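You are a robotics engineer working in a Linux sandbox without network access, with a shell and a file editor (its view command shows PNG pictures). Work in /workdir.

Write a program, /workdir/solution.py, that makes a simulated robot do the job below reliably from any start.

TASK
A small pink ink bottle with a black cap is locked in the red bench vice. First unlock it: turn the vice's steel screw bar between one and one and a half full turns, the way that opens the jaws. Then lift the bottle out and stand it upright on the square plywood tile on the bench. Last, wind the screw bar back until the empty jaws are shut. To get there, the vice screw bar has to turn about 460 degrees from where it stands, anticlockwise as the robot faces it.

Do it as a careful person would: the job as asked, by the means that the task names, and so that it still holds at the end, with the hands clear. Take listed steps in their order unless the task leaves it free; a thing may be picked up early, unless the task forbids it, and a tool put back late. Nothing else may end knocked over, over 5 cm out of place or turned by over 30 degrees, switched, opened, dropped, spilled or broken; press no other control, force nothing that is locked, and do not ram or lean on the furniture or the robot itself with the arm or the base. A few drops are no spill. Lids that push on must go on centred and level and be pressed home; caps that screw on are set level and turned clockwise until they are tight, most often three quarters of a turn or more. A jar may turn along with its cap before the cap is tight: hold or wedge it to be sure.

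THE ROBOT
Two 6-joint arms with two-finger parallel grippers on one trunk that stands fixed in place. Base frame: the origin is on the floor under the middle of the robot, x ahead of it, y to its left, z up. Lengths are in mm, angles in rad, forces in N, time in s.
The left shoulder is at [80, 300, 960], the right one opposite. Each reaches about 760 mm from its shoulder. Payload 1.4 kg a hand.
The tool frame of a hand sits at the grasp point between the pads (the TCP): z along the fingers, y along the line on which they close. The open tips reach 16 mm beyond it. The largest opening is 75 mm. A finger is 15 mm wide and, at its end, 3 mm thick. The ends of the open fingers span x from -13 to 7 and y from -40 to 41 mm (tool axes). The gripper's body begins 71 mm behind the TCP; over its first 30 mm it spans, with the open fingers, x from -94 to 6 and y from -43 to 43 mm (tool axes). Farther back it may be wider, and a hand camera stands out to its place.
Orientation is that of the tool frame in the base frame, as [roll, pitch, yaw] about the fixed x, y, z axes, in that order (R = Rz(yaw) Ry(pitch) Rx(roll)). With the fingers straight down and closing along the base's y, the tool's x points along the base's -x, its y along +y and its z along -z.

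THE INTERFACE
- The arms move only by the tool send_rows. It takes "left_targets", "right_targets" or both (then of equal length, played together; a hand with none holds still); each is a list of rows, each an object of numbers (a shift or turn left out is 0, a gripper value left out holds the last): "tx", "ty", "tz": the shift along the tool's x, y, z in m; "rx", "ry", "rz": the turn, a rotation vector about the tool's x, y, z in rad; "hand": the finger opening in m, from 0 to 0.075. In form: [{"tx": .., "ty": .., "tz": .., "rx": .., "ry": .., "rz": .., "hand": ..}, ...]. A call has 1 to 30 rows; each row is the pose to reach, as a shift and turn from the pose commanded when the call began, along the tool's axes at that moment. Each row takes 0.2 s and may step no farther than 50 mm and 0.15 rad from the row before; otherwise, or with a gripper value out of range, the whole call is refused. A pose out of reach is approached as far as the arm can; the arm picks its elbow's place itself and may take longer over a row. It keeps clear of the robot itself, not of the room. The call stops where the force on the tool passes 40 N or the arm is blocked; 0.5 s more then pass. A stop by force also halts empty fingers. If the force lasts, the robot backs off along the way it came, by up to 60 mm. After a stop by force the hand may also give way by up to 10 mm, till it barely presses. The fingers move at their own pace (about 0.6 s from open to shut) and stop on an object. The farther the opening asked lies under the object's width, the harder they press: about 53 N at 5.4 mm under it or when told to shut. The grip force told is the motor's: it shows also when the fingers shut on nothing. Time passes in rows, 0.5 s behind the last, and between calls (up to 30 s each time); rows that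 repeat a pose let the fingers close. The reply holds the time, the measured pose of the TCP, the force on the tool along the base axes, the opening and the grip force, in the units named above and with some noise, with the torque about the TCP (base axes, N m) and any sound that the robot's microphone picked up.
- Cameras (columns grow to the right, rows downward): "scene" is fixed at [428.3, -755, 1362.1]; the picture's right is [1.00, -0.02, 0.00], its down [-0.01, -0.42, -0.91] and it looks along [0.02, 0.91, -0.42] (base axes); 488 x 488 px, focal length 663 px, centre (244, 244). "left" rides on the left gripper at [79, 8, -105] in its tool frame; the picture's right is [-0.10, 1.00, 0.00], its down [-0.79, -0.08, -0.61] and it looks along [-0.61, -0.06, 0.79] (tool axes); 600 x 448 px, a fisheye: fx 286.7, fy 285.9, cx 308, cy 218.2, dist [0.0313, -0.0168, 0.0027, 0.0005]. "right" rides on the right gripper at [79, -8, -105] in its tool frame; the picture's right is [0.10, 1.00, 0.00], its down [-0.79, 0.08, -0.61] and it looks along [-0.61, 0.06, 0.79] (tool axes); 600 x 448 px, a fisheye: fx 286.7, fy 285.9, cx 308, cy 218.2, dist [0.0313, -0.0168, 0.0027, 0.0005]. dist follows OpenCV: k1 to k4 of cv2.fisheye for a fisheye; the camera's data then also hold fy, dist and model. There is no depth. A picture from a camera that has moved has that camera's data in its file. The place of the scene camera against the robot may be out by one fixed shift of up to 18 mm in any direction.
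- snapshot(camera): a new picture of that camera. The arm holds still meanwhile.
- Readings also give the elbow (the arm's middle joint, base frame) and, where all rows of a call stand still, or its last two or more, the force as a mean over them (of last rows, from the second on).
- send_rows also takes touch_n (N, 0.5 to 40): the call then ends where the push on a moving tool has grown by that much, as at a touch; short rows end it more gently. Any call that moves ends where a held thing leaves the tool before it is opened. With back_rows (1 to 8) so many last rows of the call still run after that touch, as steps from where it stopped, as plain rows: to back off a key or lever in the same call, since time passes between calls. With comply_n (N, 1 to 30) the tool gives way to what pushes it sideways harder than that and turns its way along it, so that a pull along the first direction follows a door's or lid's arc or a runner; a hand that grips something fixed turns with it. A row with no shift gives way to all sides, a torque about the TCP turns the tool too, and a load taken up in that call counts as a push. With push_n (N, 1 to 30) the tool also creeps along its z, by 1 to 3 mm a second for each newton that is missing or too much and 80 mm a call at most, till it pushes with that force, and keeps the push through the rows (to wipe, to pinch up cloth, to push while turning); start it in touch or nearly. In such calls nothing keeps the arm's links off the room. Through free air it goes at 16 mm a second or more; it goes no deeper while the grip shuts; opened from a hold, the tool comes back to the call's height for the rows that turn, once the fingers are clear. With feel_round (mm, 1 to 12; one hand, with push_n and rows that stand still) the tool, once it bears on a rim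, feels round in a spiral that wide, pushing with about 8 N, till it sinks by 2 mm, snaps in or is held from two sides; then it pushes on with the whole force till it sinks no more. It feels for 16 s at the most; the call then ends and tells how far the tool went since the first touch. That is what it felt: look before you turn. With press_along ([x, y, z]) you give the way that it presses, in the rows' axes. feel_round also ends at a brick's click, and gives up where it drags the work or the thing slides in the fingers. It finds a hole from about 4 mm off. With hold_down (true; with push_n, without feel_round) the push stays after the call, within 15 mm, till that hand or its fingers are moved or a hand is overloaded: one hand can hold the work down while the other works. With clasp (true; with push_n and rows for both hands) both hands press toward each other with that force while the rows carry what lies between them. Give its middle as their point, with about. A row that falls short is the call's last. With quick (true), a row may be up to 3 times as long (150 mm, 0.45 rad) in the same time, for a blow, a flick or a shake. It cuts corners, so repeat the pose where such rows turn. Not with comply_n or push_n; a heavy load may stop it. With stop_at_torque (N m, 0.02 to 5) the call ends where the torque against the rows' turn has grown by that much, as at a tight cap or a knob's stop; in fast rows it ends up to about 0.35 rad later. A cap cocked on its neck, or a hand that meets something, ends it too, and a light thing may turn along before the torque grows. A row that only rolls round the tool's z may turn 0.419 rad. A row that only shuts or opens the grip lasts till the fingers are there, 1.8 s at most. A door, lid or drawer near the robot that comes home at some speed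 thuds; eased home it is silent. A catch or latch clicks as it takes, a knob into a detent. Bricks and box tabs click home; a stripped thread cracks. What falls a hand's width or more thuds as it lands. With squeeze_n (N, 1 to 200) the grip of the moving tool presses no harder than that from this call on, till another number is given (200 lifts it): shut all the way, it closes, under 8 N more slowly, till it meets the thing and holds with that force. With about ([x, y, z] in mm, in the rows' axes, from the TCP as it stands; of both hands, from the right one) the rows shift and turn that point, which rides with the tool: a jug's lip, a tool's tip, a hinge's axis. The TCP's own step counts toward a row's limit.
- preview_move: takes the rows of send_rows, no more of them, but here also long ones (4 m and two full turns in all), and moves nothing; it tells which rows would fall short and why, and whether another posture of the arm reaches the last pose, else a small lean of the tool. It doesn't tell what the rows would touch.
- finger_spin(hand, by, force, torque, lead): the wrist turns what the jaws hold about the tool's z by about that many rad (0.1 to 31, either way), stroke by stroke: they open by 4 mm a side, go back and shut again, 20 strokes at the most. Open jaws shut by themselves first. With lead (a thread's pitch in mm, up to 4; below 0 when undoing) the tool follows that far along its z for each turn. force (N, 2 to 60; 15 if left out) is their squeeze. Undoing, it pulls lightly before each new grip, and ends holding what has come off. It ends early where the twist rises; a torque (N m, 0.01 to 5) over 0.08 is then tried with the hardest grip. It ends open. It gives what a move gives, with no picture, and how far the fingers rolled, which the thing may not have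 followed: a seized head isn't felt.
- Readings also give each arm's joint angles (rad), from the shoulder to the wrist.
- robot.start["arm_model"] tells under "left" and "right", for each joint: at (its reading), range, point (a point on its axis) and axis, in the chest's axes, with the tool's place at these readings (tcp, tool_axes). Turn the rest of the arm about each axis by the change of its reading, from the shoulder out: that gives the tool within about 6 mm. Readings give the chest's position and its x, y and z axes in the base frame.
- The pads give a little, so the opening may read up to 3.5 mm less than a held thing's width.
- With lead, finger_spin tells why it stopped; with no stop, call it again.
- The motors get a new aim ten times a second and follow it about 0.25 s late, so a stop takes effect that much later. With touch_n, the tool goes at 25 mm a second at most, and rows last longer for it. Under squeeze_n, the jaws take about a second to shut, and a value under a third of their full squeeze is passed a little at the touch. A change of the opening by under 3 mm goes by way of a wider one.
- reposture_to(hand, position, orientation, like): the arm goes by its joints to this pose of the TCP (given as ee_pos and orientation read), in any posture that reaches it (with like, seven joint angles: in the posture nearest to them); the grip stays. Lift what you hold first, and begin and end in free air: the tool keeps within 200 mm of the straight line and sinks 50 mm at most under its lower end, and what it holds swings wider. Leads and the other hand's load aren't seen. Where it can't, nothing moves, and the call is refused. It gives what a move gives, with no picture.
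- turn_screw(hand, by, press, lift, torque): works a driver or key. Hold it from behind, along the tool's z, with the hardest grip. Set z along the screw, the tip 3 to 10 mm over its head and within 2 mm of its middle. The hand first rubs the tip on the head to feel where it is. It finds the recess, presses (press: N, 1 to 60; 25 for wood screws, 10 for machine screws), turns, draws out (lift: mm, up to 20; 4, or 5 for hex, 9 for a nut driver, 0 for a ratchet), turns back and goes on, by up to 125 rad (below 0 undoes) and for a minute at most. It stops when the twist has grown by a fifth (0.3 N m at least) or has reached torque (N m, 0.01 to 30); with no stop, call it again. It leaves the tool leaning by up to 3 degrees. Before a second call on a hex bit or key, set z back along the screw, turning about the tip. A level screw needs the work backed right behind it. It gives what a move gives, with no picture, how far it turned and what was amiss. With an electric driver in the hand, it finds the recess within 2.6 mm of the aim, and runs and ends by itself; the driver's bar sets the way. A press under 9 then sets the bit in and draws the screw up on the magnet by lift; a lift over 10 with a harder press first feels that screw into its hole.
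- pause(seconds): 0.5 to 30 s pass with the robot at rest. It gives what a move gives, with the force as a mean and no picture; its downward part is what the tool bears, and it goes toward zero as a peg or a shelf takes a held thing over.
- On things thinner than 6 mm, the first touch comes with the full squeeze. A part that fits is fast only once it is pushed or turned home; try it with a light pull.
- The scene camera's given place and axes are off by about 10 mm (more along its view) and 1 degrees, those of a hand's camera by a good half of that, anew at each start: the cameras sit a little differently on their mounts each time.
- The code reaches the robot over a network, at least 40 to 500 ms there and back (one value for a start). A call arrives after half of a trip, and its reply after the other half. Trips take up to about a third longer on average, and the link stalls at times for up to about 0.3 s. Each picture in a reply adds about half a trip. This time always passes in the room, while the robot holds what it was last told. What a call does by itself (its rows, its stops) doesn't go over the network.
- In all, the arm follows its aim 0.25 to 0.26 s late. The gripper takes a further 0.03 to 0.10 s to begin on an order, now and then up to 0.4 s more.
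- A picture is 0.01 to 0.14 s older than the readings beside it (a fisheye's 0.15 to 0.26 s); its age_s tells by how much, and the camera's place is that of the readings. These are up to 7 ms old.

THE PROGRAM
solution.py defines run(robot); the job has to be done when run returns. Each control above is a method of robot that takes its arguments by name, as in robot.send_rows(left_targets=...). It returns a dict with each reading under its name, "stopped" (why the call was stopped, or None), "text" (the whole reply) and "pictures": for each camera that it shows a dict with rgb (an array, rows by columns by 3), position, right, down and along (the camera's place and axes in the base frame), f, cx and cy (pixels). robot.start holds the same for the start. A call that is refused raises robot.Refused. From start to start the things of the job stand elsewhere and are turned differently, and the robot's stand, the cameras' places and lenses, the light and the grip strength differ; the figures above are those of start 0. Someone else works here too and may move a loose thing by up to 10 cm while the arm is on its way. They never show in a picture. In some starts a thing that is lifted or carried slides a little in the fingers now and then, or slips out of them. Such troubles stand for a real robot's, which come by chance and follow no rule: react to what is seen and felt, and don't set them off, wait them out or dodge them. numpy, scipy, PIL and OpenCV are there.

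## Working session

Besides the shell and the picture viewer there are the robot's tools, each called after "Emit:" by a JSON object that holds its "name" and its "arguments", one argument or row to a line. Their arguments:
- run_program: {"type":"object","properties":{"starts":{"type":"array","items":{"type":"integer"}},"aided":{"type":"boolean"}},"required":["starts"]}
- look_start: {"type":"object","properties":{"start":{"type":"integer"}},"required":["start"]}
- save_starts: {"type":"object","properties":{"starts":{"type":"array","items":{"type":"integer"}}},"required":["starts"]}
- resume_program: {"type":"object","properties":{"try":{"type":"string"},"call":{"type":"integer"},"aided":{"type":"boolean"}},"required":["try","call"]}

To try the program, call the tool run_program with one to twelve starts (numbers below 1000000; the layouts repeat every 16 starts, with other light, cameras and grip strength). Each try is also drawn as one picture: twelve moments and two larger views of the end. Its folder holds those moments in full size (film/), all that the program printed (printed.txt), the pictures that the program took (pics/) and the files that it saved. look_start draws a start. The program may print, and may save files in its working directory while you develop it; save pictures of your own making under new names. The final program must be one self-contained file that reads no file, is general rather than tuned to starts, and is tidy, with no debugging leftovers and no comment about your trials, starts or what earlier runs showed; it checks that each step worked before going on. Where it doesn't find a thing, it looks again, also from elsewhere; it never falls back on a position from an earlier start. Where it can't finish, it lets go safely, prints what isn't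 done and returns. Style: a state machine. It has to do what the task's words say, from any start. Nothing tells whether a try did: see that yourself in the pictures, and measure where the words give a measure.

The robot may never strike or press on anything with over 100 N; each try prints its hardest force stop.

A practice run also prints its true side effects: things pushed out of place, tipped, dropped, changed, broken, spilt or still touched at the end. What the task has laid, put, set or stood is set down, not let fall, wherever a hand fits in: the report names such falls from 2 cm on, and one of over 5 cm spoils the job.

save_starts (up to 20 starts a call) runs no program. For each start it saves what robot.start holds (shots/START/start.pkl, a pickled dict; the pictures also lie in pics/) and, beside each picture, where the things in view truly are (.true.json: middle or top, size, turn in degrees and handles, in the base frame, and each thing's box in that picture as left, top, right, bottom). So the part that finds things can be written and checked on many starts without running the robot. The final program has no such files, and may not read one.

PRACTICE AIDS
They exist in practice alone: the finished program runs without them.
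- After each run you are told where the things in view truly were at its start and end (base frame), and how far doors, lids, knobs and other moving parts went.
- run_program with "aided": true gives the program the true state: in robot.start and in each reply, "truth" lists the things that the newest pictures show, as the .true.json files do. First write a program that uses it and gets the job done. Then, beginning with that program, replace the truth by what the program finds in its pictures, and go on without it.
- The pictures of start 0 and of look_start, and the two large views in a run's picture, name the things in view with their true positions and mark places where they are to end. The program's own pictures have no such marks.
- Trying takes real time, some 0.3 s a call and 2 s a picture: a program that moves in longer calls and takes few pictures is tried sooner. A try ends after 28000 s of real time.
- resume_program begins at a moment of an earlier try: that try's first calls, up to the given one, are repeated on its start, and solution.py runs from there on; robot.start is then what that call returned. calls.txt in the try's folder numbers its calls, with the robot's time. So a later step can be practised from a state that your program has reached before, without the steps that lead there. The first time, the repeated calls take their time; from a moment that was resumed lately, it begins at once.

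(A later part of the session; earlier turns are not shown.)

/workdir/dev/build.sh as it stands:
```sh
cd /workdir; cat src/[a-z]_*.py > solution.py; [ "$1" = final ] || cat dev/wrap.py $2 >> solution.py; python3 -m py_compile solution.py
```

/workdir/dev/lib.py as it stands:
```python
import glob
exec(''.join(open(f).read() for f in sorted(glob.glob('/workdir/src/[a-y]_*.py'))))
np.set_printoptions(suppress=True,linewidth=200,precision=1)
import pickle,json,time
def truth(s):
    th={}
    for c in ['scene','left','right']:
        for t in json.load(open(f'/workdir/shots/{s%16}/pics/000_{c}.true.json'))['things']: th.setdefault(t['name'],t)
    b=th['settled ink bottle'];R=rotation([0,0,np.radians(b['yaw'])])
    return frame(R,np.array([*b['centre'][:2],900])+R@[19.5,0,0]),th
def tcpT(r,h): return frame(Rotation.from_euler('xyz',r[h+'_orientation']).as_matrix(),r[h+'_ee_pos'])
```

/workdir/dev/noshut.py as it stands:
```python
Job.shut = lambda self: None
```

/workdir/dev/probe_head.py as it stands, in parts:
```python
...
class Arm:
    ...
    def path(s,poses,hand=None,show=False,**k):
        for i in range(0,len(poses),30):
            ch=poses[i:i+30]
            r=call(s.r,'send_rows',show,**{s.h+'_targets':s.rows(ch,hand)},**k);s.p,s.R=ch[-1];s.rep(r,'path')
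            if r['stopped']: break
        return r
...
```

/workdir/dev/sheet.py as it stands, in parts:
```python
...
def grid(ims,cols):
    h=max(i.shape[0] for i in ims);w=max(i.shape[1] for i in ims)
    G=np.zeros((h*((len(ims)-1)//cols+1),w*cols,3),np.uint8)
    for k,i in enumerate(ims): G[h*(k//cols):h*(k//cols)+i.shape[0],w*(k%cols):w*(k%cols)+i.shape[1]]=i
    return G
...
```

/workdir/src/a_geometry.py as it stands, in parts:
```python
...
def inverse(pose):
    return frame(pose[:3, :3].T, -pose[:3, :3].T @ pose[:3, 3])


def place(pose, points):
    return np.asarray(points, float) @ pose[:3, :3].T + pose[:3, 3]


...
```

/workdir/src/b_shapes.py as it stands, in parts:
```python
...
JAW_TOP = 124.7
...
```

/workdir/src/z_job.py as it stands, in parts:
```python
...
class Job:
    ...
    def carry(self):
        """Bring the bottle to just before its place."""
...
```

Emit:
{"name": "run_program", "arguments": {
  "starts": [200,201,202,203,204,205,206,207]
}}

```text
start 200: the program ran to its end; ended at 487 s after 291 calls; force stops 0; side effects: none; picture: runs/026_start200/film.png
truly, at the start (base frame, mm): vice screw bar middle [512.0, -300.0, 946.0], turned to 2340.0 degrees (shut 0.0, open 200.0); settled ink bottle middle [603.0, -300.0, 1010.0], turned 0.0 degrees; plywood tile middle [781.0, 16.0, 904.0], turned 91.0 degrees; damp filament spool middle [140.0, -856.0, 932.0], turned -180.0 degrees; new filament spool middle [440.0, -826.0, 932.0], turned -180.0 degrees
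truly, at the end (base frame, mm): vice screw bar middle [551.0, -300.0, 946.0], turned to -0.0 degrees (shut 0.0, open 200.0); settled ink bottle middle [772.0, 23.0, 956.0], turned 32.0 degrees; plywood tile middle [781.0, 16.0, 904.0], turned 91.0 degrees; vice jaw middle [626.0, -300.0, 970.0], slid to -0.0 (shut 0.0, open 80.0)
truly, parts that move: vice screw bar turns from 0 (shut) to 200 (open) degrees: 2340 at the start, -0 to 2798.3 on the way, -0 at the end; vice jaw slides from 0 (shut) to 80 (open) mm: 39 at the start, 0 to 46.6 on the way, -0 at the end

start 201: the program ran to its end; ended at 440 s after 257 calls; force stops 0; side effects: none; picture: runs/026_start201/film.png
truly, at the start (base frame, mm): vice screw bar middle [462.0, -300.0, 946.0], turned to 2340.0 degrees (shut 0.0, open 200.0); settled ink bottle middle [553.0, -300.0, 1010.0], turned 0.0 degrees; plywood tile middle [706.0, -117.0, 904.0], turned -31.0 degrees; vice jaw middle [537.0, -300.0, 970.0], slid to 39.0 (shut 0.0, open 80.0); new ball bearing middle [716.0, 182.0, 906.0], turned -90.0 degrees
truly, at the end (base frame, mm): vice screw bar middle [501.0, -300.0, 946.0], turned to -0.0 degrees (shut 0.0, open 200.0); settled ink bottle middle [708.0, -120.0, 956.0], turned 17.0 degrees; plywood tile middle [706.0, -117.0, 904.0], turned -31.0 degrees; vice jaw middle [576.0, -300.0, 970.0], slid to -0.0 (shut 0.0, open 80.0)
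truly, parts that move: vice screw bar turns from 0 (shut) to 200 (open) degrees: 2340 at the start, -0 to 2798.3 on the way, -0 at the end; vice jaw slides from 0 (shut) to 80 (open) mm: 39 at the start, 0 to 46.6 on the way, -0 at the end

start 202: the program ran to its end; ended at 162 s after 95 calls; force stops 0; side effects: ink settled tipped; ink settled on the floor; ink settled was dropped, not set down; picture: runs/026_start202/film.png
truly, at the start (base frame, mm): vice screw bar middle [562.0, -350.0, 946.0], turned to 2340.0 degrees (shut 0.0, open 200.0); settled ink bottle middle [653.0, -350.0, 1010.0], turned 0.0 degrees; plywood tile middle [699.0, 25.0, 904.0], turned -86.0 degrees; damp filament spool middle [190.0, -906.0, 932.0], turned -180.0 degrees; new filament spool middle [490.0, -876.0, 932.0], turned -180.0 degrees; new ball bearing middle [816.0, 259.0, 906.0], turned -90.0 degrees
truly, at the end (base frame, mm): vice screw bar middle [554.0, -350.0, 946.0], turned to 2800.9 degrees (shut 0.0, open 200.0); settled ink bottle middle [591.0, -406.0, 19.0], turned 98.0 degrees; plywood tile middle [699.0, 25.0, 904.0], turned -86.0 degrees; vice jaw middle [629.0, -350.0, 970.0], slid to 46.7 (shut 0.0, open 80.0)
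truly, parts that move: vice screw bar turns from 0 (shut) to 200 (open) degrees: 2340 at the start, 2340 to 2800.9 on the way, 2800.9 at the end; vice jaw slides from 0 (shut) to 80 (open) mm: 39 at the start, 39 to 46.7 on the way, 46.7 at the end
Stopped: the bottle is nowhere to be seen. Not done: stand the bottle on the tile; shut the vice.

start 203: the program ran to its end; ended at 482 s after 306 calls; force stops 0; side effects: none; picture: runs/026_start203/film.png
truly, at the start (base frame, mm): vice screw bar middle [562.0, -150.0, 946.0], turned to 2340.0 degrees (shut 0.0, open 200.0); settled ink bottle middle [653.0, -150.0, 1010.0], turned 0.0 degrees; plywood tile middle [695.0, 258.0, 904.0], turned 40.0 degrees; vice jaw middle [637.0, -150.0, 970.0], slid to 39.0 (shut 0.0, open 80.0); new filament spool middle [490.0, -676.0, 932.0], turned -180.0 degrees; new ball bearing middle [816.0, 340.0, 906.0], turned -90.0 degrees
truly, at the end (base frame, mm): vice screw bar middle [601.0, -150.0, 946.0], turned to -0.0 degrees (shut 0.0, open 200.0); settled ink bottle middle [700.0, 261.0, 956.0], turned 32.0 degrees; plywood tile middle [695.0, 258.0, 904.0], turned 40.0 degrees; new filament spool middle [490.0, -676.0, 932.0], turned -180.0 degrees; damp filament spool middle [190.0, -706.0, 932.0], turned -180.0 degrees; vice jaw middle [676.0, -150.0, 970.0], slid to -0.0 (shut 0.0, open 80.0)
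truly, parts that move: vice screw bar turns from 0 (shut) to 200 (open) degrees: 2340 at the start, -0 to 2800 on the way, -0 at the end; vice jaw slides from 0 (shut) to 80 (open) mm: 39 at the start, 0 to 46.7 on the way, -0 at the end

start 204: the program ran to its end; ended at 460 s after 261 calls; force stops 0; side effects: none; picture: runs/026_start204/film.png
truly, at the start (base frame, mm): vice screw bar middle [462.0, -300.0, 946.0], turned to 2340.0 degrees (shut 0.0, open 200.0); settled ink bottle middle [553.0, -300.0, 1010.0], turned 0.0 degrees; plywood tile middle [683.0, 147.0, 904.0], turned 16.0 degrees; vice jaw middle [537.0, -300.0, 970.0], slid to 39.0 (shut 0.0, open 80.0); new ball bearing middle [716.0, 320.0, 906.0], turned -90.0 degrees
truly, at the end (base frame, mm): vice screw bar middle [501.0, -300.0, 946.0], turned to -0.0 degrees (shut 0.0, open 200.0); settled ink bottle middle [681.0, 142.0, 956.0], turned 36.0 degrees; plywood tile middle [683.0, 147.0, 904.0], turned 16.0 degrees; vice jaw middle [576.0, -300.0, 970.0], slid to -0.0 (shut 0.0, open 80.0); new ball bearing middle [716.0, 320.0, 906.0], turned -90.0 degrees
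truly, parts that move: vice screw bar turns from 0 (shut) to 200 (open) degrees: 2340 at the start, -0 to 2799.3 on the way, -0 at the end; vice jaw slides from 0 (shut) to 80 (open) mm: 39 at the start, -0 to 46.7 on the way, -0 at the end

start 205: the program ran to its end; ended at 406 s after 253 calls; force stops 0; side effects: none; picture: runs/026_start205/film.png
truly, at the start (base frame, mm): vice screw bar middle [462.0, -300.0, 946.0], turned to 2340.0 degrees (shut 0.0, open 200.0); settled ink bottle middle [553.0, -300.0, 1010.0], turned 0.0 degrees; plywood tile middle [775.0, -22.0, 904.0], turned -132.0 degrees; vice jaw middle [537.0, -300.0, 970.0], slid to 39.0 (shut 0.0, open 80.0); new ball bearing middle [761.0, 130.0, 906.0], turned -90.0 degrees
truly, at the end (base frame, mm): vice screw bar middle [501.0, -300.0, 946.0], turned to -0.0 degrees (shut 0.0, open 200.0); settled ink bottle middle [769.0, -25.0, 956.0], turned 21.0 degrees; plywood tile middle [775.0, -22.0, 904.0], turned -132.0 degrees; vice jaw middle [576.0, -300.0, 970.0], slid to -0.0 (shut 0.0, open 80.0)
truly, parts that move: vice screw bar turns from 0 (shut) to 200 (open) degrees: 2340 at the start, -0 to 2795.8 on the way, -0 at the end; vice jaw slides from 0 (shut) to 80 (open) mm: 39 at the start, -0 to 46.6 on the way, -0 at the end

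start 206: the program ran to its end; ended at 492 s after 260 calls; force stops 0; side effects: none; picture: runs/026_start206/film.png
truly, at the start (base frame, mm): vice screw bar middle [462.0, -300.0, 946.0], turned to 2340.0 degrees (shut 0.0, open 200.0); settled ink bottle middle [553.0, -300.0, 1010.0], turned 0.0 degrees; plywood tile middle [641.0, -68.0, 904.0], turned -58.0 degrees; vice jaw middle [537.0, -300.0, 970.0], slid to 39.0 (shut 0.0, open 80.0); new ball bearing middle [716.0, 54.0, 906.0], turned -90.0 degrees
truly, at the end (base frame, mm): vice screw bar middle [501.0, -300.0, 946.0], turned to -0.0 degrees (shut 0.0, open 200.0); settled ink bottle middle [641.0, -68.0, 956.0], turned 22.0 degrees; plywood tile middle [641.0, -68.0, 904.0], turned -59.0 degrees; vice jaw middle [576.0, -300.0, 970.0], slid to -0.0 (shut 0.0, open 80.0)
truly, parts that move: vice screw bar turns from 0 (shut) to 200 (open) degrees: 2340 at the start, -0 to 2800.4 on the way, -0 at the end; vice jaw slides from 0 (shut) to 80 (open) mm: 39 at the start, 0 to 46.7 on the way, -0 at the end

start 207: the program ran to its end; ended at 425 s after 271 calls; force stops 0; side effects: none; picture: runs/026_start207/film.png
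truly, at the start (base frame, mm): vice screw bar middle [503.0, 8.0, 946.0], turned to 2340.0 degrees (shut 0.0, open 200.0); settled ink bottle middle [568.0, 73.0, 1010.0], turned 45.0 degrees; plywood tile middle [547.0, 359.0, 904.0], turned 41.0 degrees; new ball bearing middle [320.0, 551.0, 906.0], turned -45.0 degrees; vice jaw middle [556.0, 61.0, 970.0], slid to 39.0 (shut 0.0, open 80.0); damp filament spool middle [634.0, -648.0, 932.0], turned -135.0 degrees; new filament spool middle [824.0, -414.0, 932.0], turned -135.0 degrees
truly, at the end (base frame, mm): vice screw bar middle [531.0, 36.0, 946.0], turned to -0.0 degrees (shut 0.0, open 200.0); settled ink bottle middle [543.0, 358.0, 956.0], turned 77.0 degrees; plywood tile middle [547.0, 359.0, 904.0], turned 41.0 degrees; new ball bearing middle [320.0, 551.0, 906.0], turned -45.0 degrees; vice jaw middle [584.0, 89.0, 970.0], slid to -0.0 (shut 0.0, open 80.0); damp filament spool middle [634.0, -648.0, 932.0], turned -135.0 degrees
truly, parts that move: vice screw bar turns from 0 (shut) to 200 (open) degrees: 2340 at the start, -0 to 2796.7 on the way, -0 at the end; vice jaw slides from 0 (shut) to 80 (open) mm: 39 at the start, 0 to 46.6 on the way, -0 at the end
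```

Emit:
{"name": "run_program", "arguments": {
  "starts": [208,209,210,211,212,213,214,215]
}}

```text
start 208: the program ran to its end; ended at 418 s after 269 calls; force stops 1, the hardest at 40 N; side effects: none; picture: runs/027_start208/film.png
truly, at the start (base frame, mm): vice screw bar middle [462.0, -300.0, 946.0], turned to 2340.0 degrees (shut 0.0, open 200.0); settled ink bottle middle [553.0, -300.0, 1010.0], turned 0.0 degrees; plywood tile middle [609.0, 163.0, 904.0], turned 88.0 degrees; vice jaw middle [537.0, -300.0, 970.0], slid to 39.0 (shut 0.0, open 80.0); new ball bearing middle [716.0, 259.0, 906.0], turned -90.0 degrees
truly, at the end (base frame, mm): vice screw bar middle [501.0, -300.0, 946.0], turned to -0.0 degrees (shut 0.0, open 200.0); settled ink bottle middle [614.0, 167.0, 956.0], turned 41.0 degrees; plywood tile middle [611.0, 165.0, 904.0], turned 88.0 degrees; vice jaw middle [576.0, -300.0, 970.0], slid to -0.0 (shut 0.0, open 80.0)
truly, parts that move: vice screw bar turns from 0 (shut) to 200 (open) degrees: 2340 at the start, -0 to 2795.7 on the way, -0 at the end; vice jaw slides from 0 (shut) to 80 (open) mm: 39 at the start, -0 to 46.6 on the way, -0 at the end

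start 209: the program ran to its end; ended at 475 s after 308 calls; force stops 0; side effects: none; picture: runs/027_start209/film.png
truly, at the start (base frame, mm): vice screw bar middle [574.0, 8.0, 946.0], turned to 2340.0 degrees (shut 0.0, open 200.0); settled ink bottle middle [638.0, 73.0, 1010.0], turned 45.0 degrees; plywood tile middle [619.0, 448.0, 904.0], turned -180.0 degrees; new ball bearing middle [531.0, 573.0, 906.0], turned -45.0 degrees; vice jaw middle [627.0, 61.0, 970.0], slid to 39.0 (shut 0.0, open 80.0)
truly, at the end (base frame, mm): vice screw bar middle [602.0, 36.0, 946.0], turned to -0.0 degrees (shut 0.0, open 200.0); settled ink bottle middle [619.0, 448.0, 956.0], turned 86.0 degrees; plywood tile middle [619.0, 448.0, 904.0], turned -180.0 degrees; new ball bearing middle [531.0, 573.0, 906.0], turned -45.0 degrees
truly, parts that move: vice screw bar turns from 0 (shut) to 200 (open) degrees: 2340 at the start, -0 to 2801.6 on the way, -0 at the end; vice jaw slides from 0 (shut) to 80 (open) mm: 39 at the start, 0 to 46.7 on the way, 0 at the end

start 210: the program ran to its end; ended at 392 s after 261 calls; force stops 0; side effects: none; picture: runs/027_start210/film.png
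truly, at the start (base frame, mm): vice screw bar middle [512.0, -300.0, 946.0], turned to 2340.0 degrees (shut 0.0, open 200.0); settled ink bottle middle [603.0, -300.0, 1010.0], turned 0.0 degrees; plywood tile middle [732.0, -83.0, 904.0], turned 164.0 degrees; damp filament spool middle [140.0, -856.0, 932.0], turned -180.0 degrees; new filament spool middle [440.0, -826.0, 932.0], turned -180.0 degrees; new ball bearing middle [766.0, 239.0, 906.0], turned -90.0 degrees
truly, at the end (base frame, mm): vice screw bar middle [551.0, -300.0, 946.0], turned to -0.0 degrees (shut 0.0, open 200.0); settled ink bottle middle [732.0, -83.0, 956.0], turned 18.0 degrees; plywood tile middle [732.0, -83.0, 904.0], turned 164.0 degrees; vice jaw middle [626.0, -300.0, 970.0], slid to -0.0 (shut 0.0, open 80.0); new filament spool middle [440.0, -826.0, 932.0], turned -180.0 degrees
truly, parts that move: vice screw bar turns from 0 (shut) to 200 (open) degrees: 2340 at the start, -0 to 2799 on the way, -0 at the end; vice jaw slides from 0 (shut) to 80 (open) mm: 39 at the start, 0 to 46.6 on the way, -0 at the end

start 211: the program ran to its end; ended at 452 s after 262 calls; force stops 0; side effects: none; picture: runs/027_start211/film.png
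truly, at the start (base frame, mm): vice screw bar middle [512.0, -300.0, 946.0], turned to 2340.0 degrees (shut 0.0, open 200.0); settled ink bottle middle [603.0, -300.0, 1010.0], turned 0.0 degrees; plywood tile middle [657.0, 8.0, 904.0], turned -179.0 degrees; new filament spool middle [440.0, -826.0, 932.0], turned -180.0 degrees; new ball bearing middle [766.0, 202.0, 906.0], turned -90.0 degrees
truly, at the end (base frame, mm): vice screw bar middle [551.0, -300.0, 946.0], turned to -0.0 degrees (shut 0.0, open 200.0); settled ink bottle middle [665.0, 10.0, 956.0], turned 29.0 degrees; plywood tile middle [657.0, 8.0, 904.0], turned -179.0 degrees; vice jaw middle [626.0, -300.0, 970.0], slid to -0.0 (shut 0.0, open 80.0)
truly, parts that move: vice screw bar turns from 0 (shut) to 200 (open) degrees: 2340 at the start, -0 to 2799.7 on the way, -0 at the end; vice jaw slides from 0 (shut) to 80 (open) mm: 39 at the start, 0 to 46.7 on the way, -0 at the end

start 212: the program ran to its end; ended at 486 s after 262 calls; force stops 0; side effects: none; picture: runs/027_start212/film.png
truly, at the start (base frame, mm): vice screw bar middle [574.0, 79.0, 946.0], turned to 2340.0 degrees (shut 0.0, open 200.0); settled ink bottle middle [638.0, 143.0, 1010.0], turned 45.0 degrees; plywood tile middle [491.0, 364.0, 904.0], turned 143.0 degrees; new ball bearing middle [408.0, 521.0, 906.0], turned -45.0 degrees; vice jaw middle [627.0, 132.0, 970.0], slid to 39.0 (shut 0.0, open 80.0); damp filament spool middle [704.0, -577.0, 932.0], turned -135.0 degrees
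truly, at the end (base frame, mm): vice screw bar middle [602.0, 107.0, 946.0], turned to -0.0 degrees (shut 0.0, open 200.0); settled ink bottle middle [497.0, 366.0, 956.0], turned 69.0 degrees; plywood tile middle [492.0, 364.0, 904.0], turned 143.0 degrees; new ball bearing middle [408.0, 521.0, 906.0], turned -45.0 degrees; vice jaw middle [654.0, 160.0, 970.0], slid to 0.0 (shut 0.0, open 80.0); damp filament spool middle [704.0, -577.0, 932.0], turned -135.0 degrees
truly, parts that move: vice screw bar turns from 0 (shut) to 200 (open) degrees: 2340 at the start, -0 to 2800.8 on the way, -0 at the end; vice jaw slides from 0 (shut) to 80 (open) mm: 39 at the start, 0 to 46.7 on the way, 0 at the end

start 213: the program ran to its end; ended at 543 s after 309 calls; force stops 0; side effects: none; picture: runs/027_start213/film.png
truly, at the start (base frame, mm): vice screw bar middle [612.0, -200.0, 946.0], turned to 2340.0 degrees (shut 0.0, open 200.0); settled ink bottle middle [703.0, -200.0, 1010.0], turned 0.0 degrees; plywood tile middle [821.0, 152.0, 904.0], turned 177.0 degrees; vice jaw middle [687.0, -200.0, 970.0], slid to 39.0 (shut 0.0, open 80.0)
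truly, at the end (base frame, mm): vice screw bar middle [651.0, -200.0, 946.0], turned to -0.0 degrees (shut 0.0, open 200.0); settled ink bottle middle [806.0, 157.0, 956.0], turned 28.0 degrees; plywood tile middle [822.0, 152.0, 904.0], turned 177.0 degrees; vice jaw middle [726.0, -200.0, 970.0], slid to 0.0 (shut 0.0, open 80.0); new filament spool middle [540.0, -726.0, 932.0], turned -180.0 degrees
truly, parts that move: vice screw bar turns from 0 (shut) to 200 (open) degrees: 2340 at the start, -0 to 2799.7 on the way, -0 at the end; vice jaw slides from 0 (shut) to 80 (open) mm: 39 at the start, -0 to 46.7 on the way, 0 at the end

start 214: the program ran to its end; ended at 464 s after 264 calls; force stops 0; side effects: none; picture: runs/027_start214/film.png
truly, at the start (base frame, mm): vice screw bar middle [574.0, -62.0, 946.0], turned to 2340.0 degrees (shut 0.0, open 200.0); settled ink bottle middle [638.0, 2.0, 1010.0], turned 45.0 degrees; plywood tile middle [670.0, 242.0, 904.0], turned -153.0 degrees; new ball bearing middle [486.0, 385.0, 906.0], turned -45.0 degrees; vice jaw middle [627.0, -9.0, 970.0], slid to 39.0 (shut 0.0, open 80.0)
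truly, at the end (base frame, mm): vice screw bar middle [602.0, -35.0, 946.0], turned to -0.0 degrees (shut 0.0, open 200.0); settled ink bottle middle [671.0, 242.0, 956.0], turned 68.0 degrees; plywood tile middle [670.0, 242.0, 904.0], turned -153.0 degrees; new ball bearing middle [486.0, 385.0, 906.0], turned -45.0 degrees
truly, parts that move: vice screw bar turns from 0 (shut) to 200 (open) degrees: 2340 at the start, -0 to 2802.7 on the way, -0 at the end; vice jaw slides from 0 (shut) to 80 (open) mm: 39 at the start, -0 to 46.7 on the way, 0 at the end

start 215: the program ran to its end; ended at 480 s after 268 calls; force stops 0; side effects: none; picture: runs/027_start215/film.png
truly, at the start (base frame, mm): vice screw bar middle [609.0, 114.0, 946.0], turned to 2340.0 degrees (shut 0.0, open 200.0); settled ink bottle middle [674.0, 179.0, 1010.0], turned 45.0 degrees; plywood tile middle [494.0, 456.0, 904.0], turned -146.0 degrees; new ball bearing middle [455.0, 569.0, 906.0], turned -45.0 degrees; vice jaw middle [662.0, 167.0, 970.0], slid to 39.0 (shut 0.0, open 80.0); damp filament spool middle [740.0, -542.0, 932.0], turned -135.0 degrees
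truly, at the end (base frame, mm): vice screw bar middle [637.0, 142.0, 946.0], turned to -0.0 degrees (shut 0.0, open 200.0); settled ink bottle middle [496.0, 457.0, 956.0], turned 76.0 degrees; plywood tile middle [494.0, 456.0, 904.0], turned -146.0 degrees; new ball bearing middle [455.0, 569.0, 906.0], turned -45.0 degrees; vice jaw middle [690.0, 195.0, 970.0], slid to 0.0 (shut 0.0, open 80.0); resin beaker middle [379.0, -832.0, 970.0], turned -135.0 degrees
truly, parts that move: vice screw bar turns from 0 (shut) to 200 (open) degrees: 2340 at the start, -0 to 2800.8 on the way, -0 at the end; vice jaw slides from 0 (shut) to 80 (open) mm: 39 at the start, 0 to 46.7 on the way, 0 at the end
```

```bash
cd /workdir/dev && ls ../runs/026_start202/pics | grep png | tr '\n' ' ' | sed 's/.png//g'; echo; sed -n '52,76p' ../runs/026_start202/calls.txt | tr '\n' ';'; echo; grep -v 'send_rows$\|snapshot$' ../runs/027_start208/calls.txt; python3 - <<'E'
import cv2,sheet,glob,os
fs=[f for f in sorted(glob.glob('/workdir/runs/026_start202/pics/*_right.png')) if int(os.path.basename(f)[:3])>66][:6]
ims=[]
for f in fs:
    im=cv2.resize(cv2.imread(f)[::-1,::-1],None,fx=0.75,fy=0.75,interpolation=cv2.INTER_AREA); cv2.putText(im,os.path.basename(f)[:3],(5,25),0,0.8,(0,255,0),2); ims.append(im)
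cv2.imwrite('z.png',sheet.grid(ims,3))
E
```

```text
000_left 000_right 000_scene 002_left 005_left 007_right 010_right 011_scene 013_right 016_right 020_right 032_right 044_right 057_right 059_right 062_scene 064_right 067_right 069_right 072_right 074_right 085_right 089_right 091_right 094_scene 096_right 100_left 104_right 106_right 110_left 113_right 
52 91.5 s send_rows;53 91.8 s snapshot;54 95.0 s send_rows;55 95.3 s snapshot;56 98.2 s send_rows;57 98.5 s snapshot;58 100.4 s send_rows;59 100.7 s snapshot;60 102.8 s send_rows;61 104.0 s send_rows;62 105.5 s send_rows;63 106.7 s send_rows;64 108.7 s send_rows;65 110.2 s send_rows;66 112.2 s send_rows;67 114.6 s send_rows;68 115.0 s snapshot;69 117.2 s send_rows;70 119.5 s send_rows;71 119.9 s snapshot;72 121.7 s send_rows;73 122.1 s snapshot;74 124.3 s send_rows;75 124.7 s snapshot;76 128.1 s send_rows;
```

View /workdir/dev/z.png

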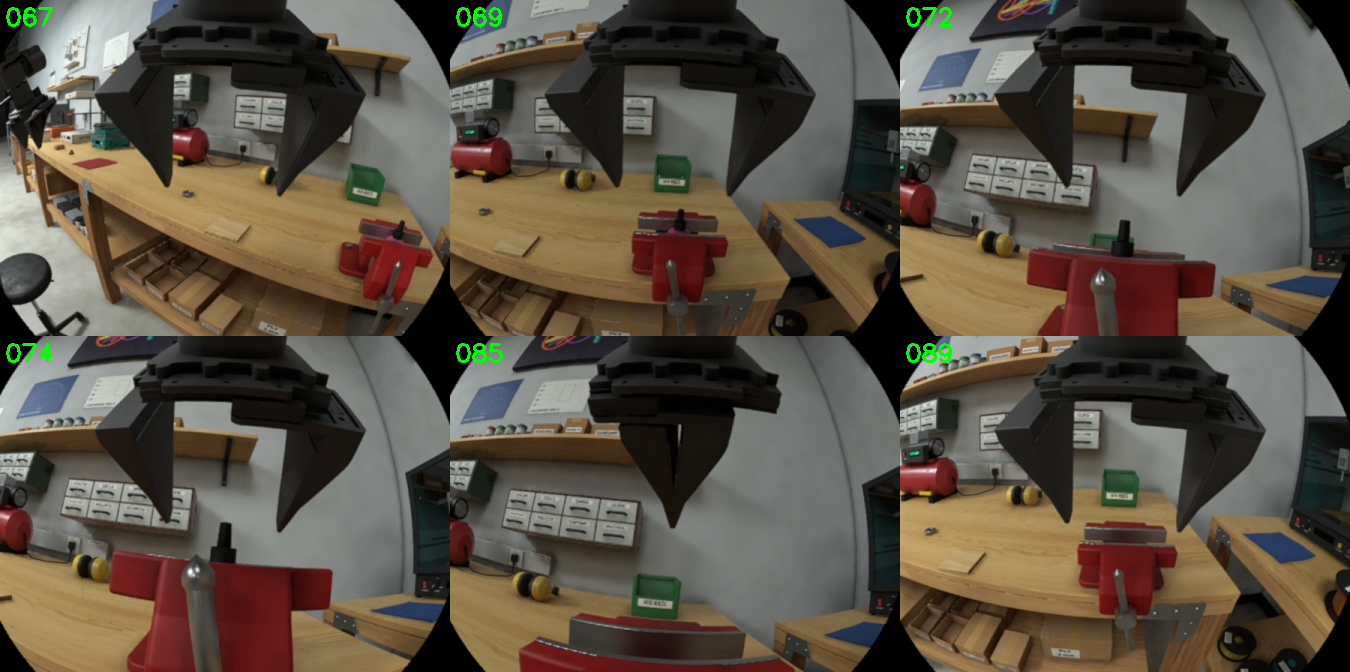

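```bash
cd /workdir/dev && export OMP_NUM_THREADS=1 && cat > lf.py <<'E'
from lib import *
import sys,re,os
rows=[]
for d in sorted(sum([glob.glob('/workdir/runs/'+p) for p in sys.argv[1:]],[])):
    s=int(d.split('start')[1]); V=truth(s)[0]; t=open(d+'/printed.txt').read()
    m=re.search(r"== carry.*\n  \[\d+.\] \('bottle', (\[.*?\]), (\d+)",t)
    if not m: continue
    p=place(inverse(V),eval(m[1])); rows.append((s,p[0]+23.3,p[1],p[2]-47.5-JAW_TOP,int(m[2])))
A=np.array(rows); print(len(A),'x from gap middle, y, base over jaw, tilt'); print(np.percentile(A[:,1:],[0,10,50,90,100],axis=0).T)
E
python3 lf.py '019*' '022*' '023*' '024*' '025*'; cd ..; sh dev/build.sh dev dev/noshut.py
```

```text
48 x from gap middle, y, base over jaw, tilt
[[-10.2  -8.5  -6.2  -2.2   6.8]
 [-15.   -2.    0.    1.8   5.7]
 [-62.2 -14.2  13.8  16.8  18.8]
 [  0.    0.    1.    1.    3. ]]
```

Emit:
{"name": "run_program", "arguments": {
  "starts": [202,208],
  "aided": true
}}

```text
start 202: the program ran to its end; ended at 164 s after 98 calls; force stops 0; side effects: none; picture: runs/028_start202/film.png
truly, at the start (base frame, mm): vice screw bar middle [562.0, -350.0, 946.0], turned to 2340.0 degrees (shut 0.0, open 200.0); settled ink bottle middle [653.0, -350.0, 1010.0], turned 0.0 degrees; plywood tile middle [699.0, 25.0, 904.0], turned -86.0 degrees; damp filament spool middle [190.0, -906.0, 932.0], turned -180.0 degrees; new filament spool middle [490.0, -876.0, 932.0], turned -180.0 degrees; new ball bearing middle [816.0, 259.0, 906.0], turned -90.0 degrees
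truly, at the end (base frame, mm): vice screw bar middle [554.0, -350.0, 946.0], turned to 2800.3 degrees (shut 0.0, open 200.0); settled ink bottle middle [706.0, 26.0, 956.0], turned 30.0 degrees; plywood tile middle [699.0, 25.0, 904.0], turned -86.0 degrees; vice jaw middle [629.0, -350.0, 970.0], slid to 46.7 (shut 0.0, open 80.0)
truly, parts that move: vice screw bar turns from 0 (shut) to 200 (open) degrees: 2340 at the start, 2340 to 2800.3 on the way, 2800.3 at the end; vice jaw slides from 0 (shut) to 80 (open) mm: 39 at the start, 39 to 46.7 on the way, 46.7 at the end

start 208: the program ran to its end; ended at 144 s after 98 calls; force stops 0; side effects: none; picture: runs/028_start208/film.png
truly, at the start (base frame, mm): vice screw bar middle [462.0, -300.0, 946.0], turned to 2340.0 degrees (shut 0.0, open 200.0); settled ink bottle middle [553.0, -300.0, 1010.0], turned 0.0 degrees; plywood tile middle [609.0, 163.0, 904.0], turned 88.0 degrees; vice jaw middle [537.0, -300.0, 970.0], slid to 39.0 (shut 0.0, open 80.0); new ball bearing middle [716.0, 259.0, 906.0], turned -90.0 degrees
truly, at the end (base frame, mm): vice screw bar middle [454.0, -300.0, 946.0], turned to 2795.7 degrees (shut 0.0, open 200.0); settled ink bottle middle [610.0, 165.0, 956.0], turned 40.0 degrees; plywood tile middle [609.0, 163.0, 904.0], turned 88.0 degrees; vice jaw middle [529.0, -300.0, 970.0], slid to 46.6 (shut 0.0, open 80.0)
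truly, parts that move: vice screw bar turns from 0 (shut) to 200 (open) degrees: 2340 at the start, 2340 to 2795.7 on the way, 2795.7 at the end; vice jaw slides from 0 (shut) to 80 (open) mm: 39 at the start, 39 to 46.6 on the way, 46.6 at the end
```

```bash
cd /workdir && cp dev/bak/final_026.py solution.py && md5sum solution.py && wc -l src/*.py && cat src/e_bench.py
```

```text
a30115d74d74cd5cda9c8b01f9b1fa28  solution.py
   92 src/a_geometry.py
  148 src/b_shapes.py
  389 src/c_vision.py
  270 src/d_arm.py
  250 src/e_bench.py
  455 src/z_job.py
 1604 total
# ---------------------------------------------------------------- planning

HUB_GRIP = np.array([0.0, 0.0, 9.0])        # where the bar's middle is to lie in the tool frame
COLLAR_GRIP = np.array([2.5, 0.0, 4.0])     # where the collar's middle is to lie
CARRY_HEIGHT = 24.0                         # of the bottle's base over whatever it passes

Grasp = namedtuple("Grasp", "pose lifted load")
Stand = namedtuple("Stand", "pose short")


def holding(axes, grip, point):
    """The tool's pose with these axes that brings its point `grip` to a point."""
    return frame(axes, point - axes @ grip)


def backed(pose, back, up=0.0):
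    return shifted(pose, up * UP - back * pose[:3, 2])


class Bench:
    """What is known of the things on the bench, and the hand poses that follow from it."""

    def __init__(self, vice):
        self.vice = vice
        self.bar_angle = self.turned = 0.0
        self.bottle = self.tile = None
        self.bare_spots = []
        self.turn_bar(0.0)

    def turn_bar(self, angle):
        """Note that the bar went anticlockwise by that much."""
        self.bar_angle += angle
        self.turned += angle
        self.gap = max(CLAMPED_GAP + SCREW_LEAD * self.turned / TURN, 0.0)
        self.solids = vice_solids(self.gap, self.bar_angle)

    def local(self, points):
        return place(inverse(self.vice), points)

    def on_top(self, points, margin):
        """Whether the points lie over the bench, that far from its edge and from the vice."""
        x, y, _ = np.moveaxis(self.local(points), -1, 0)
        return ((x > BENCH_EDGE + margin) & (y > BENCH_END + margin)
                & ((x > 120 + margin) | (np.abs(y) > 85 + margin)))

    @property
    def between_jaws(self):
        """Where a bottle stands that has ridden with the moving jaw."""
        return frame(np.eye(3), place(self.vice, [CLAMPED_GAP / 2 - self.gap, 0, SLIDE_TOP])
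                     - BOTTLE_BASE)

    @property
    def bottle_in_vice(self):
        return self.local(self.bottle[:3, 3])[2] > SLIDE_TOP + COLLAR_HEIGHT - 25

    @property
    def bottle_stands(self):
        return self.bottle[2, 2] > np.cos(25 * DEG)

    def off_tile(self, point):
        """How far a point lies from the tile's middle, square to its sides."""
        return np.abs(place(inverse(self.tile), point)[:2]).max()

    def clearance(self, poses, points, bottle=None):
        """How near the tool's points come to the vice, the bench or a bottle in these poses."""
        points = np.vstack([place(pose, points) for pose in poses])
        least = distance_to(self.solids + [BENCH_TOP], self.local(points)).min()
        if bottle is None:
            return least
        return min(least, distance_to([BOTTLE_BODY, BOTTLE_CAP],
                                      place(inverse(bottle), points)).min())

    def route(self, arm, goal):
        """The poses by which an empty hand goes to a goal without touching anything."""
        start, points = arm.pose, np.vstack([HAND_POINTS, finger_points(arm.opening)])
        leave, arrive = (arm.stance(arm.bearing(pose[:3, 3])) for pose in (start, goal))
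        needed = min(self.clearance([start, goal], points, self.bottle), 45) - 4
        routes = []
        for stops in ([goal], [arrive, goal], [leave, goal], [leave, arrive, goal]):
            poses = [pose for leg in zip([start] + stops, stops) for pose in arm.way(*leg)]
            routes.append((self.clearance(poses, points, self.bottle), poses))
            if routes[-1][0] > needed:
                break
        return max(routes, key=lambda route: route[0])[1]

    @staticmethod
    def vantage(arm, target, height):
        """A pose from which the hand's camera looks down on a target from that height."""
        yaw = arm.bearing(target)
        for back in np.arange(210, arm.distance(target) - 120, 25):
            pose = holding(hand_axes(yaw, np.arctan2(height, back) + 20 * DEG), arm.mount[:3, 3],
                           target - back * heading(yaw) + height * UP)
            if arm.reaches(pose, 0.1):
                return pose
        return arm.stance(yaw)

    def at_hub(self, arm, rolls, back=0.0):
        """The pose at the hub with the first of these rolls, as level as all allow, or None."""
        hub = place(self.vice, bar_middle(self.gap))
        for pitch in np.arange(0, 27, 2) * DEG:
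            poses = [backed(holding(self.vice[:3, :3] @ hand_axes(0, pitch, roll), HUB_GRIP, hub),
                            back) for roll in rolls]
            if all(arm.reaches(pose, 0.07) for pose in poses):
                return poses[0]
        return None

    def winding_ease(self, arm):
        """Whether the arm reaches the hub over all its travel, and how squarely it faces it."""
        wrist = place(self.vice, bar_middle(self.gap + 200))
        reached = all(self.at_hub(arm, [TURN / 4, -TURN / 4], back) is not None
                      for back in (-self.gap - 5, 70))
        return reached, heading(arm.bearing(wrist)) @ self.vice[:3, 0]

    def grasp(self, arm):
        """How the arm can take the bottle by its collar, the camera toward the base, or None."""
        toward = heading(arm.bearing(self.bottle[:3, 3]))
        if self.bottle_in_vice:
            lift, span = (JAW_TOP - SLIDE_TOP + 18) * UP, 40
        elif self.bottle_stands:
            lift, span = CARRY_HEIGHT * UP - 8 * toward, 40
        else:
            lift, span, toward = 90 * UP - 80 * toward, 80, -UP
        straight = bearing(toward @ self.bottle[:3, :3])
        best = 30 if arm.distance(self.tile[:3, 3]) > 745 else 22   # steeper, it reaches farther
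        pitches = sorted((13, 17, 20, 23, 26, 29, 37, 46), key=lambda pitch: abs(pitch - best))
        for pitch, yaw in itertools.product(pitches, sorted(range(-span, span + 1, 10), key=abs)):
            in_hand = holding(hand_axes(straight + yaw * DEG, pitch * DEG), COLLAR_GRIP, 0)
            pose = self.bottle @ in_hand
            if (self.clearance([pose, backed(pose, 30, 8)], HAND_POINTS) > 6
                    and self.clearance([pose], finger_points(30)) > -3
                    and arm.reaches(pose) and arm.reaches(shifted(pose, lift))):
                return Grasp(pose, shifted(pose, lift), inverse(in_hand))
        return None

    def stand(self, arm, load, spot, most_short):
        """How the arm can stand its load on a spot, or None.

        It aims a little short, since it gives way forward as it bears down. At the end of
        its reach it stays shorter still, and lets the bottle lean less than would topple it.
        """
        yaw, up = arm.bearing(spot), load[:3, 2]
        across = unit(np.cross(up, UP))
        upright = np.array([np.cross(across, up), across, up])
        choices = itertools.product(range(4, most_short + 1, 3), np.arange(-17.5, 18, 2.5))
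        for short, lean in sorted(choices, key=lambda each: np.hypot(each[0] - 2, each[1])):
            axes = rotation(yaw * UP) @ rotation([0, -lean * DEG, 0]) @ upright
            base = spot - short * heading(yaw) + BOTTLE_RADIUS * abs(lean) * DEG * UP
            pose = holding(axes, place(load, BOTTLE_BASE), base)
            if self.clearance([pose], HAND_POINTS) > 4 and arm.reaches(pose):
                return Stand(pose, short)
        return None

    @staticmethod
    def within_reach(arm, pose):
        """The pose, or failing that one that is flatter and nearer to the arm."""
        toward = heading(arm.bearing(pose[:3, 3]))
        for _ in range(40):
            if arm.reaches(pose):
                break
            flatten = 1.5 * DEG if pose[2, 2] < -np.sin(14 * DEG) else 0
            pose = nudged(pose, np.r_[-3 * toward, flatten * np.cross(toward, UP)])
        return pose

    def way_over(self, arm, goal):
        """The poses by which a load goes straight to over a goal, low over what lies between."""
        def gap(pose):
            return min(self.clearance([pose], points),
                       distance_to([TILE], place(inverse(self.tile) @ pose, points)).min())

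        points = np.vstack([HAND_POINTS, finger_points(arm.opening),
                            place(arm.load, BOTTLE_BODY.corners)])
        start = shifted(arm.pose, (goal - arm.pose)[2, 3] * UP)
        poses = [start] + steps_between(start, goal, 20)
        rises = [next(rise for rise in itertools.count(0, 2)
                      if gap(shifted(pose, rise * UP)) > CARRY_HEIGHT) for pose in poses]
        return [self.within_reach(arm, shifted(pose, max(rises[max(i - 1, 0):i + 2]) * UP))
                for i, pose in enumerate(poses)]

    def spare_spots(self, giver, taker):
        """Where the bottle can wait for a new grip: in both arms' reach, else nearest to one."""
        def awkwardness(spot):
            reach = max(giver.distance(spot) - 15, taker.distance(spot), 670)
            return reach - min(self.local(spot)[0], 50) / 4 + self.local(spot)[1] / 30

        spots = [spot for spot in self.bare_spots if self.off_tile(spot) > TILE_SIDE]
        return [min(spots, key=key) for key in (awkwardness, giver.distance) if spots]

    def see_bare_spots(self, view):
        spots = place(self.vice, box_corners(np.arange(54, 200, 6) + BENCH_EDGE,
                                             np.arange(165, 700, 15), [0]))
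        pixels = view.project(spots[:, None] + box_corners(*[np.arange(-35, 36, 7)] * 2, [0]))
        self.bare_spots = spots[sample(view.wood * view.free, pixels).mean(1) > 0.97]

    def see_tile(self, view, around, span):
        """Search a view for the tile; where it lay last, less of it needs to show."""
        def expected(points, yaw):
            scores = self.on_top(points, 35) - 1.0
            if self.tile is not None:
                off = np.linalg.norm(points - self.tile[:3, 3], axis=-1)
                aligned = abs(wrapped(yaw - bearing(self.tile[:3, 0]), TURN / 4)) < 6 * DEG
                scores += 0.12 * (off < 20) * aligned - 0.1 * (off > 140)
            return scores

        for solid in self.solids:
            view.hide(place(self.vice, solid.corners), 2)
        for solid in (BOTTLE_BODY, BOTTLE_CAP):
            view.hide(place(self.bottle, solid.corners), 2)
        return find_tile(view, around, span, expected)

    def see_bottle_in_vice(self, view):
        """Only its top shows over the jaws, and on its own that looks a little too high."""
        freedoms = np.c_[self.vice[:3, :2].T * [[6], [12]], np.zeros((2, 3))]
        found = fit_bottle(view, shifted(self.between_jaws, 2.5 * UP), freedoms, lowest=-14)
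        return Found(shifted(found.pose, -2.5 * UP), found.score)

    def see_bottle(self, view):
        """Search a view for the bottle: in the vice, or standing or lying on the bench."""
        standing, lying = [], []
        for pixel, band in itertools.product(blobs(view.pinkness * view.free > 0.5, 6)[:10],
                                             (LABEL_FOOT / 2, LABEL_TOP + 5)):
            tipped = [rotation(yaw * UP) @ rotation([0, TURN / 4, 0])
                      for yaw in np.arange(24) * TURN / 24]
            for guesses, height, turns in ((standing, band, [np.eye(3)]),
                                           (lying, BOTTLE_RADIUS, tipped)):
                point = view.on_level(pixel, BENCH_HEIGHT + TILE_HEIGHT / 2 + height)
                if point is not None and self.on_top(point, -20) and np.hypot(*point[:2]) < 1100:
                    guesses += [holding(axes, BOTTLE_BASE + band * UP, point) for axes in turns]
        freedoms = np.diag([12, 12, 6, 0, 0, 10 * DEG])
        found = max(fit_bottle(view, standing, freedoms[:3]),
                    fit_bottle(view, lying, freedoms[[0, 1, 2, 5]]), key=lambda each: each.score)
        in_vice = self.see_bottle_in_vice(view)
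        if found.score < max(in_vice.score, BOTTLE_SEEN):
            return in_vice
        pose = refine_bottle(view, found.pose, [15, 15, 10, DEG, DEG, 10 * DEG])
        return Found(self.rested(view, pose), found.score)

    def rested(self, view, pose):
        """The bottle's pose, moved along a steep line of sight until it rests on something."""
        if pose[2, 2] > 0.5:
            point, level = place(pose, BOTTLE_BASE), BENCH_HEIGHT
        else:
            point, level = place(pose, BOTTLE_BASE / 2), BENCH_HEIGHT + BOTTLE_RADIUS
        ray = unit(point - view.pose[:3, 3])
        if ray[2] > -np.sin(24 * DEG):
            return pose
        low, high = (ray * (level + step - point[2]) / ray[2] for step in (0, TILE_HEIGHT))
        on_tile = self.tile is not None and self.off_tile(point + high) < TILE_SIDE / 2
        return shifted(pose, high if on_tile else low)
```

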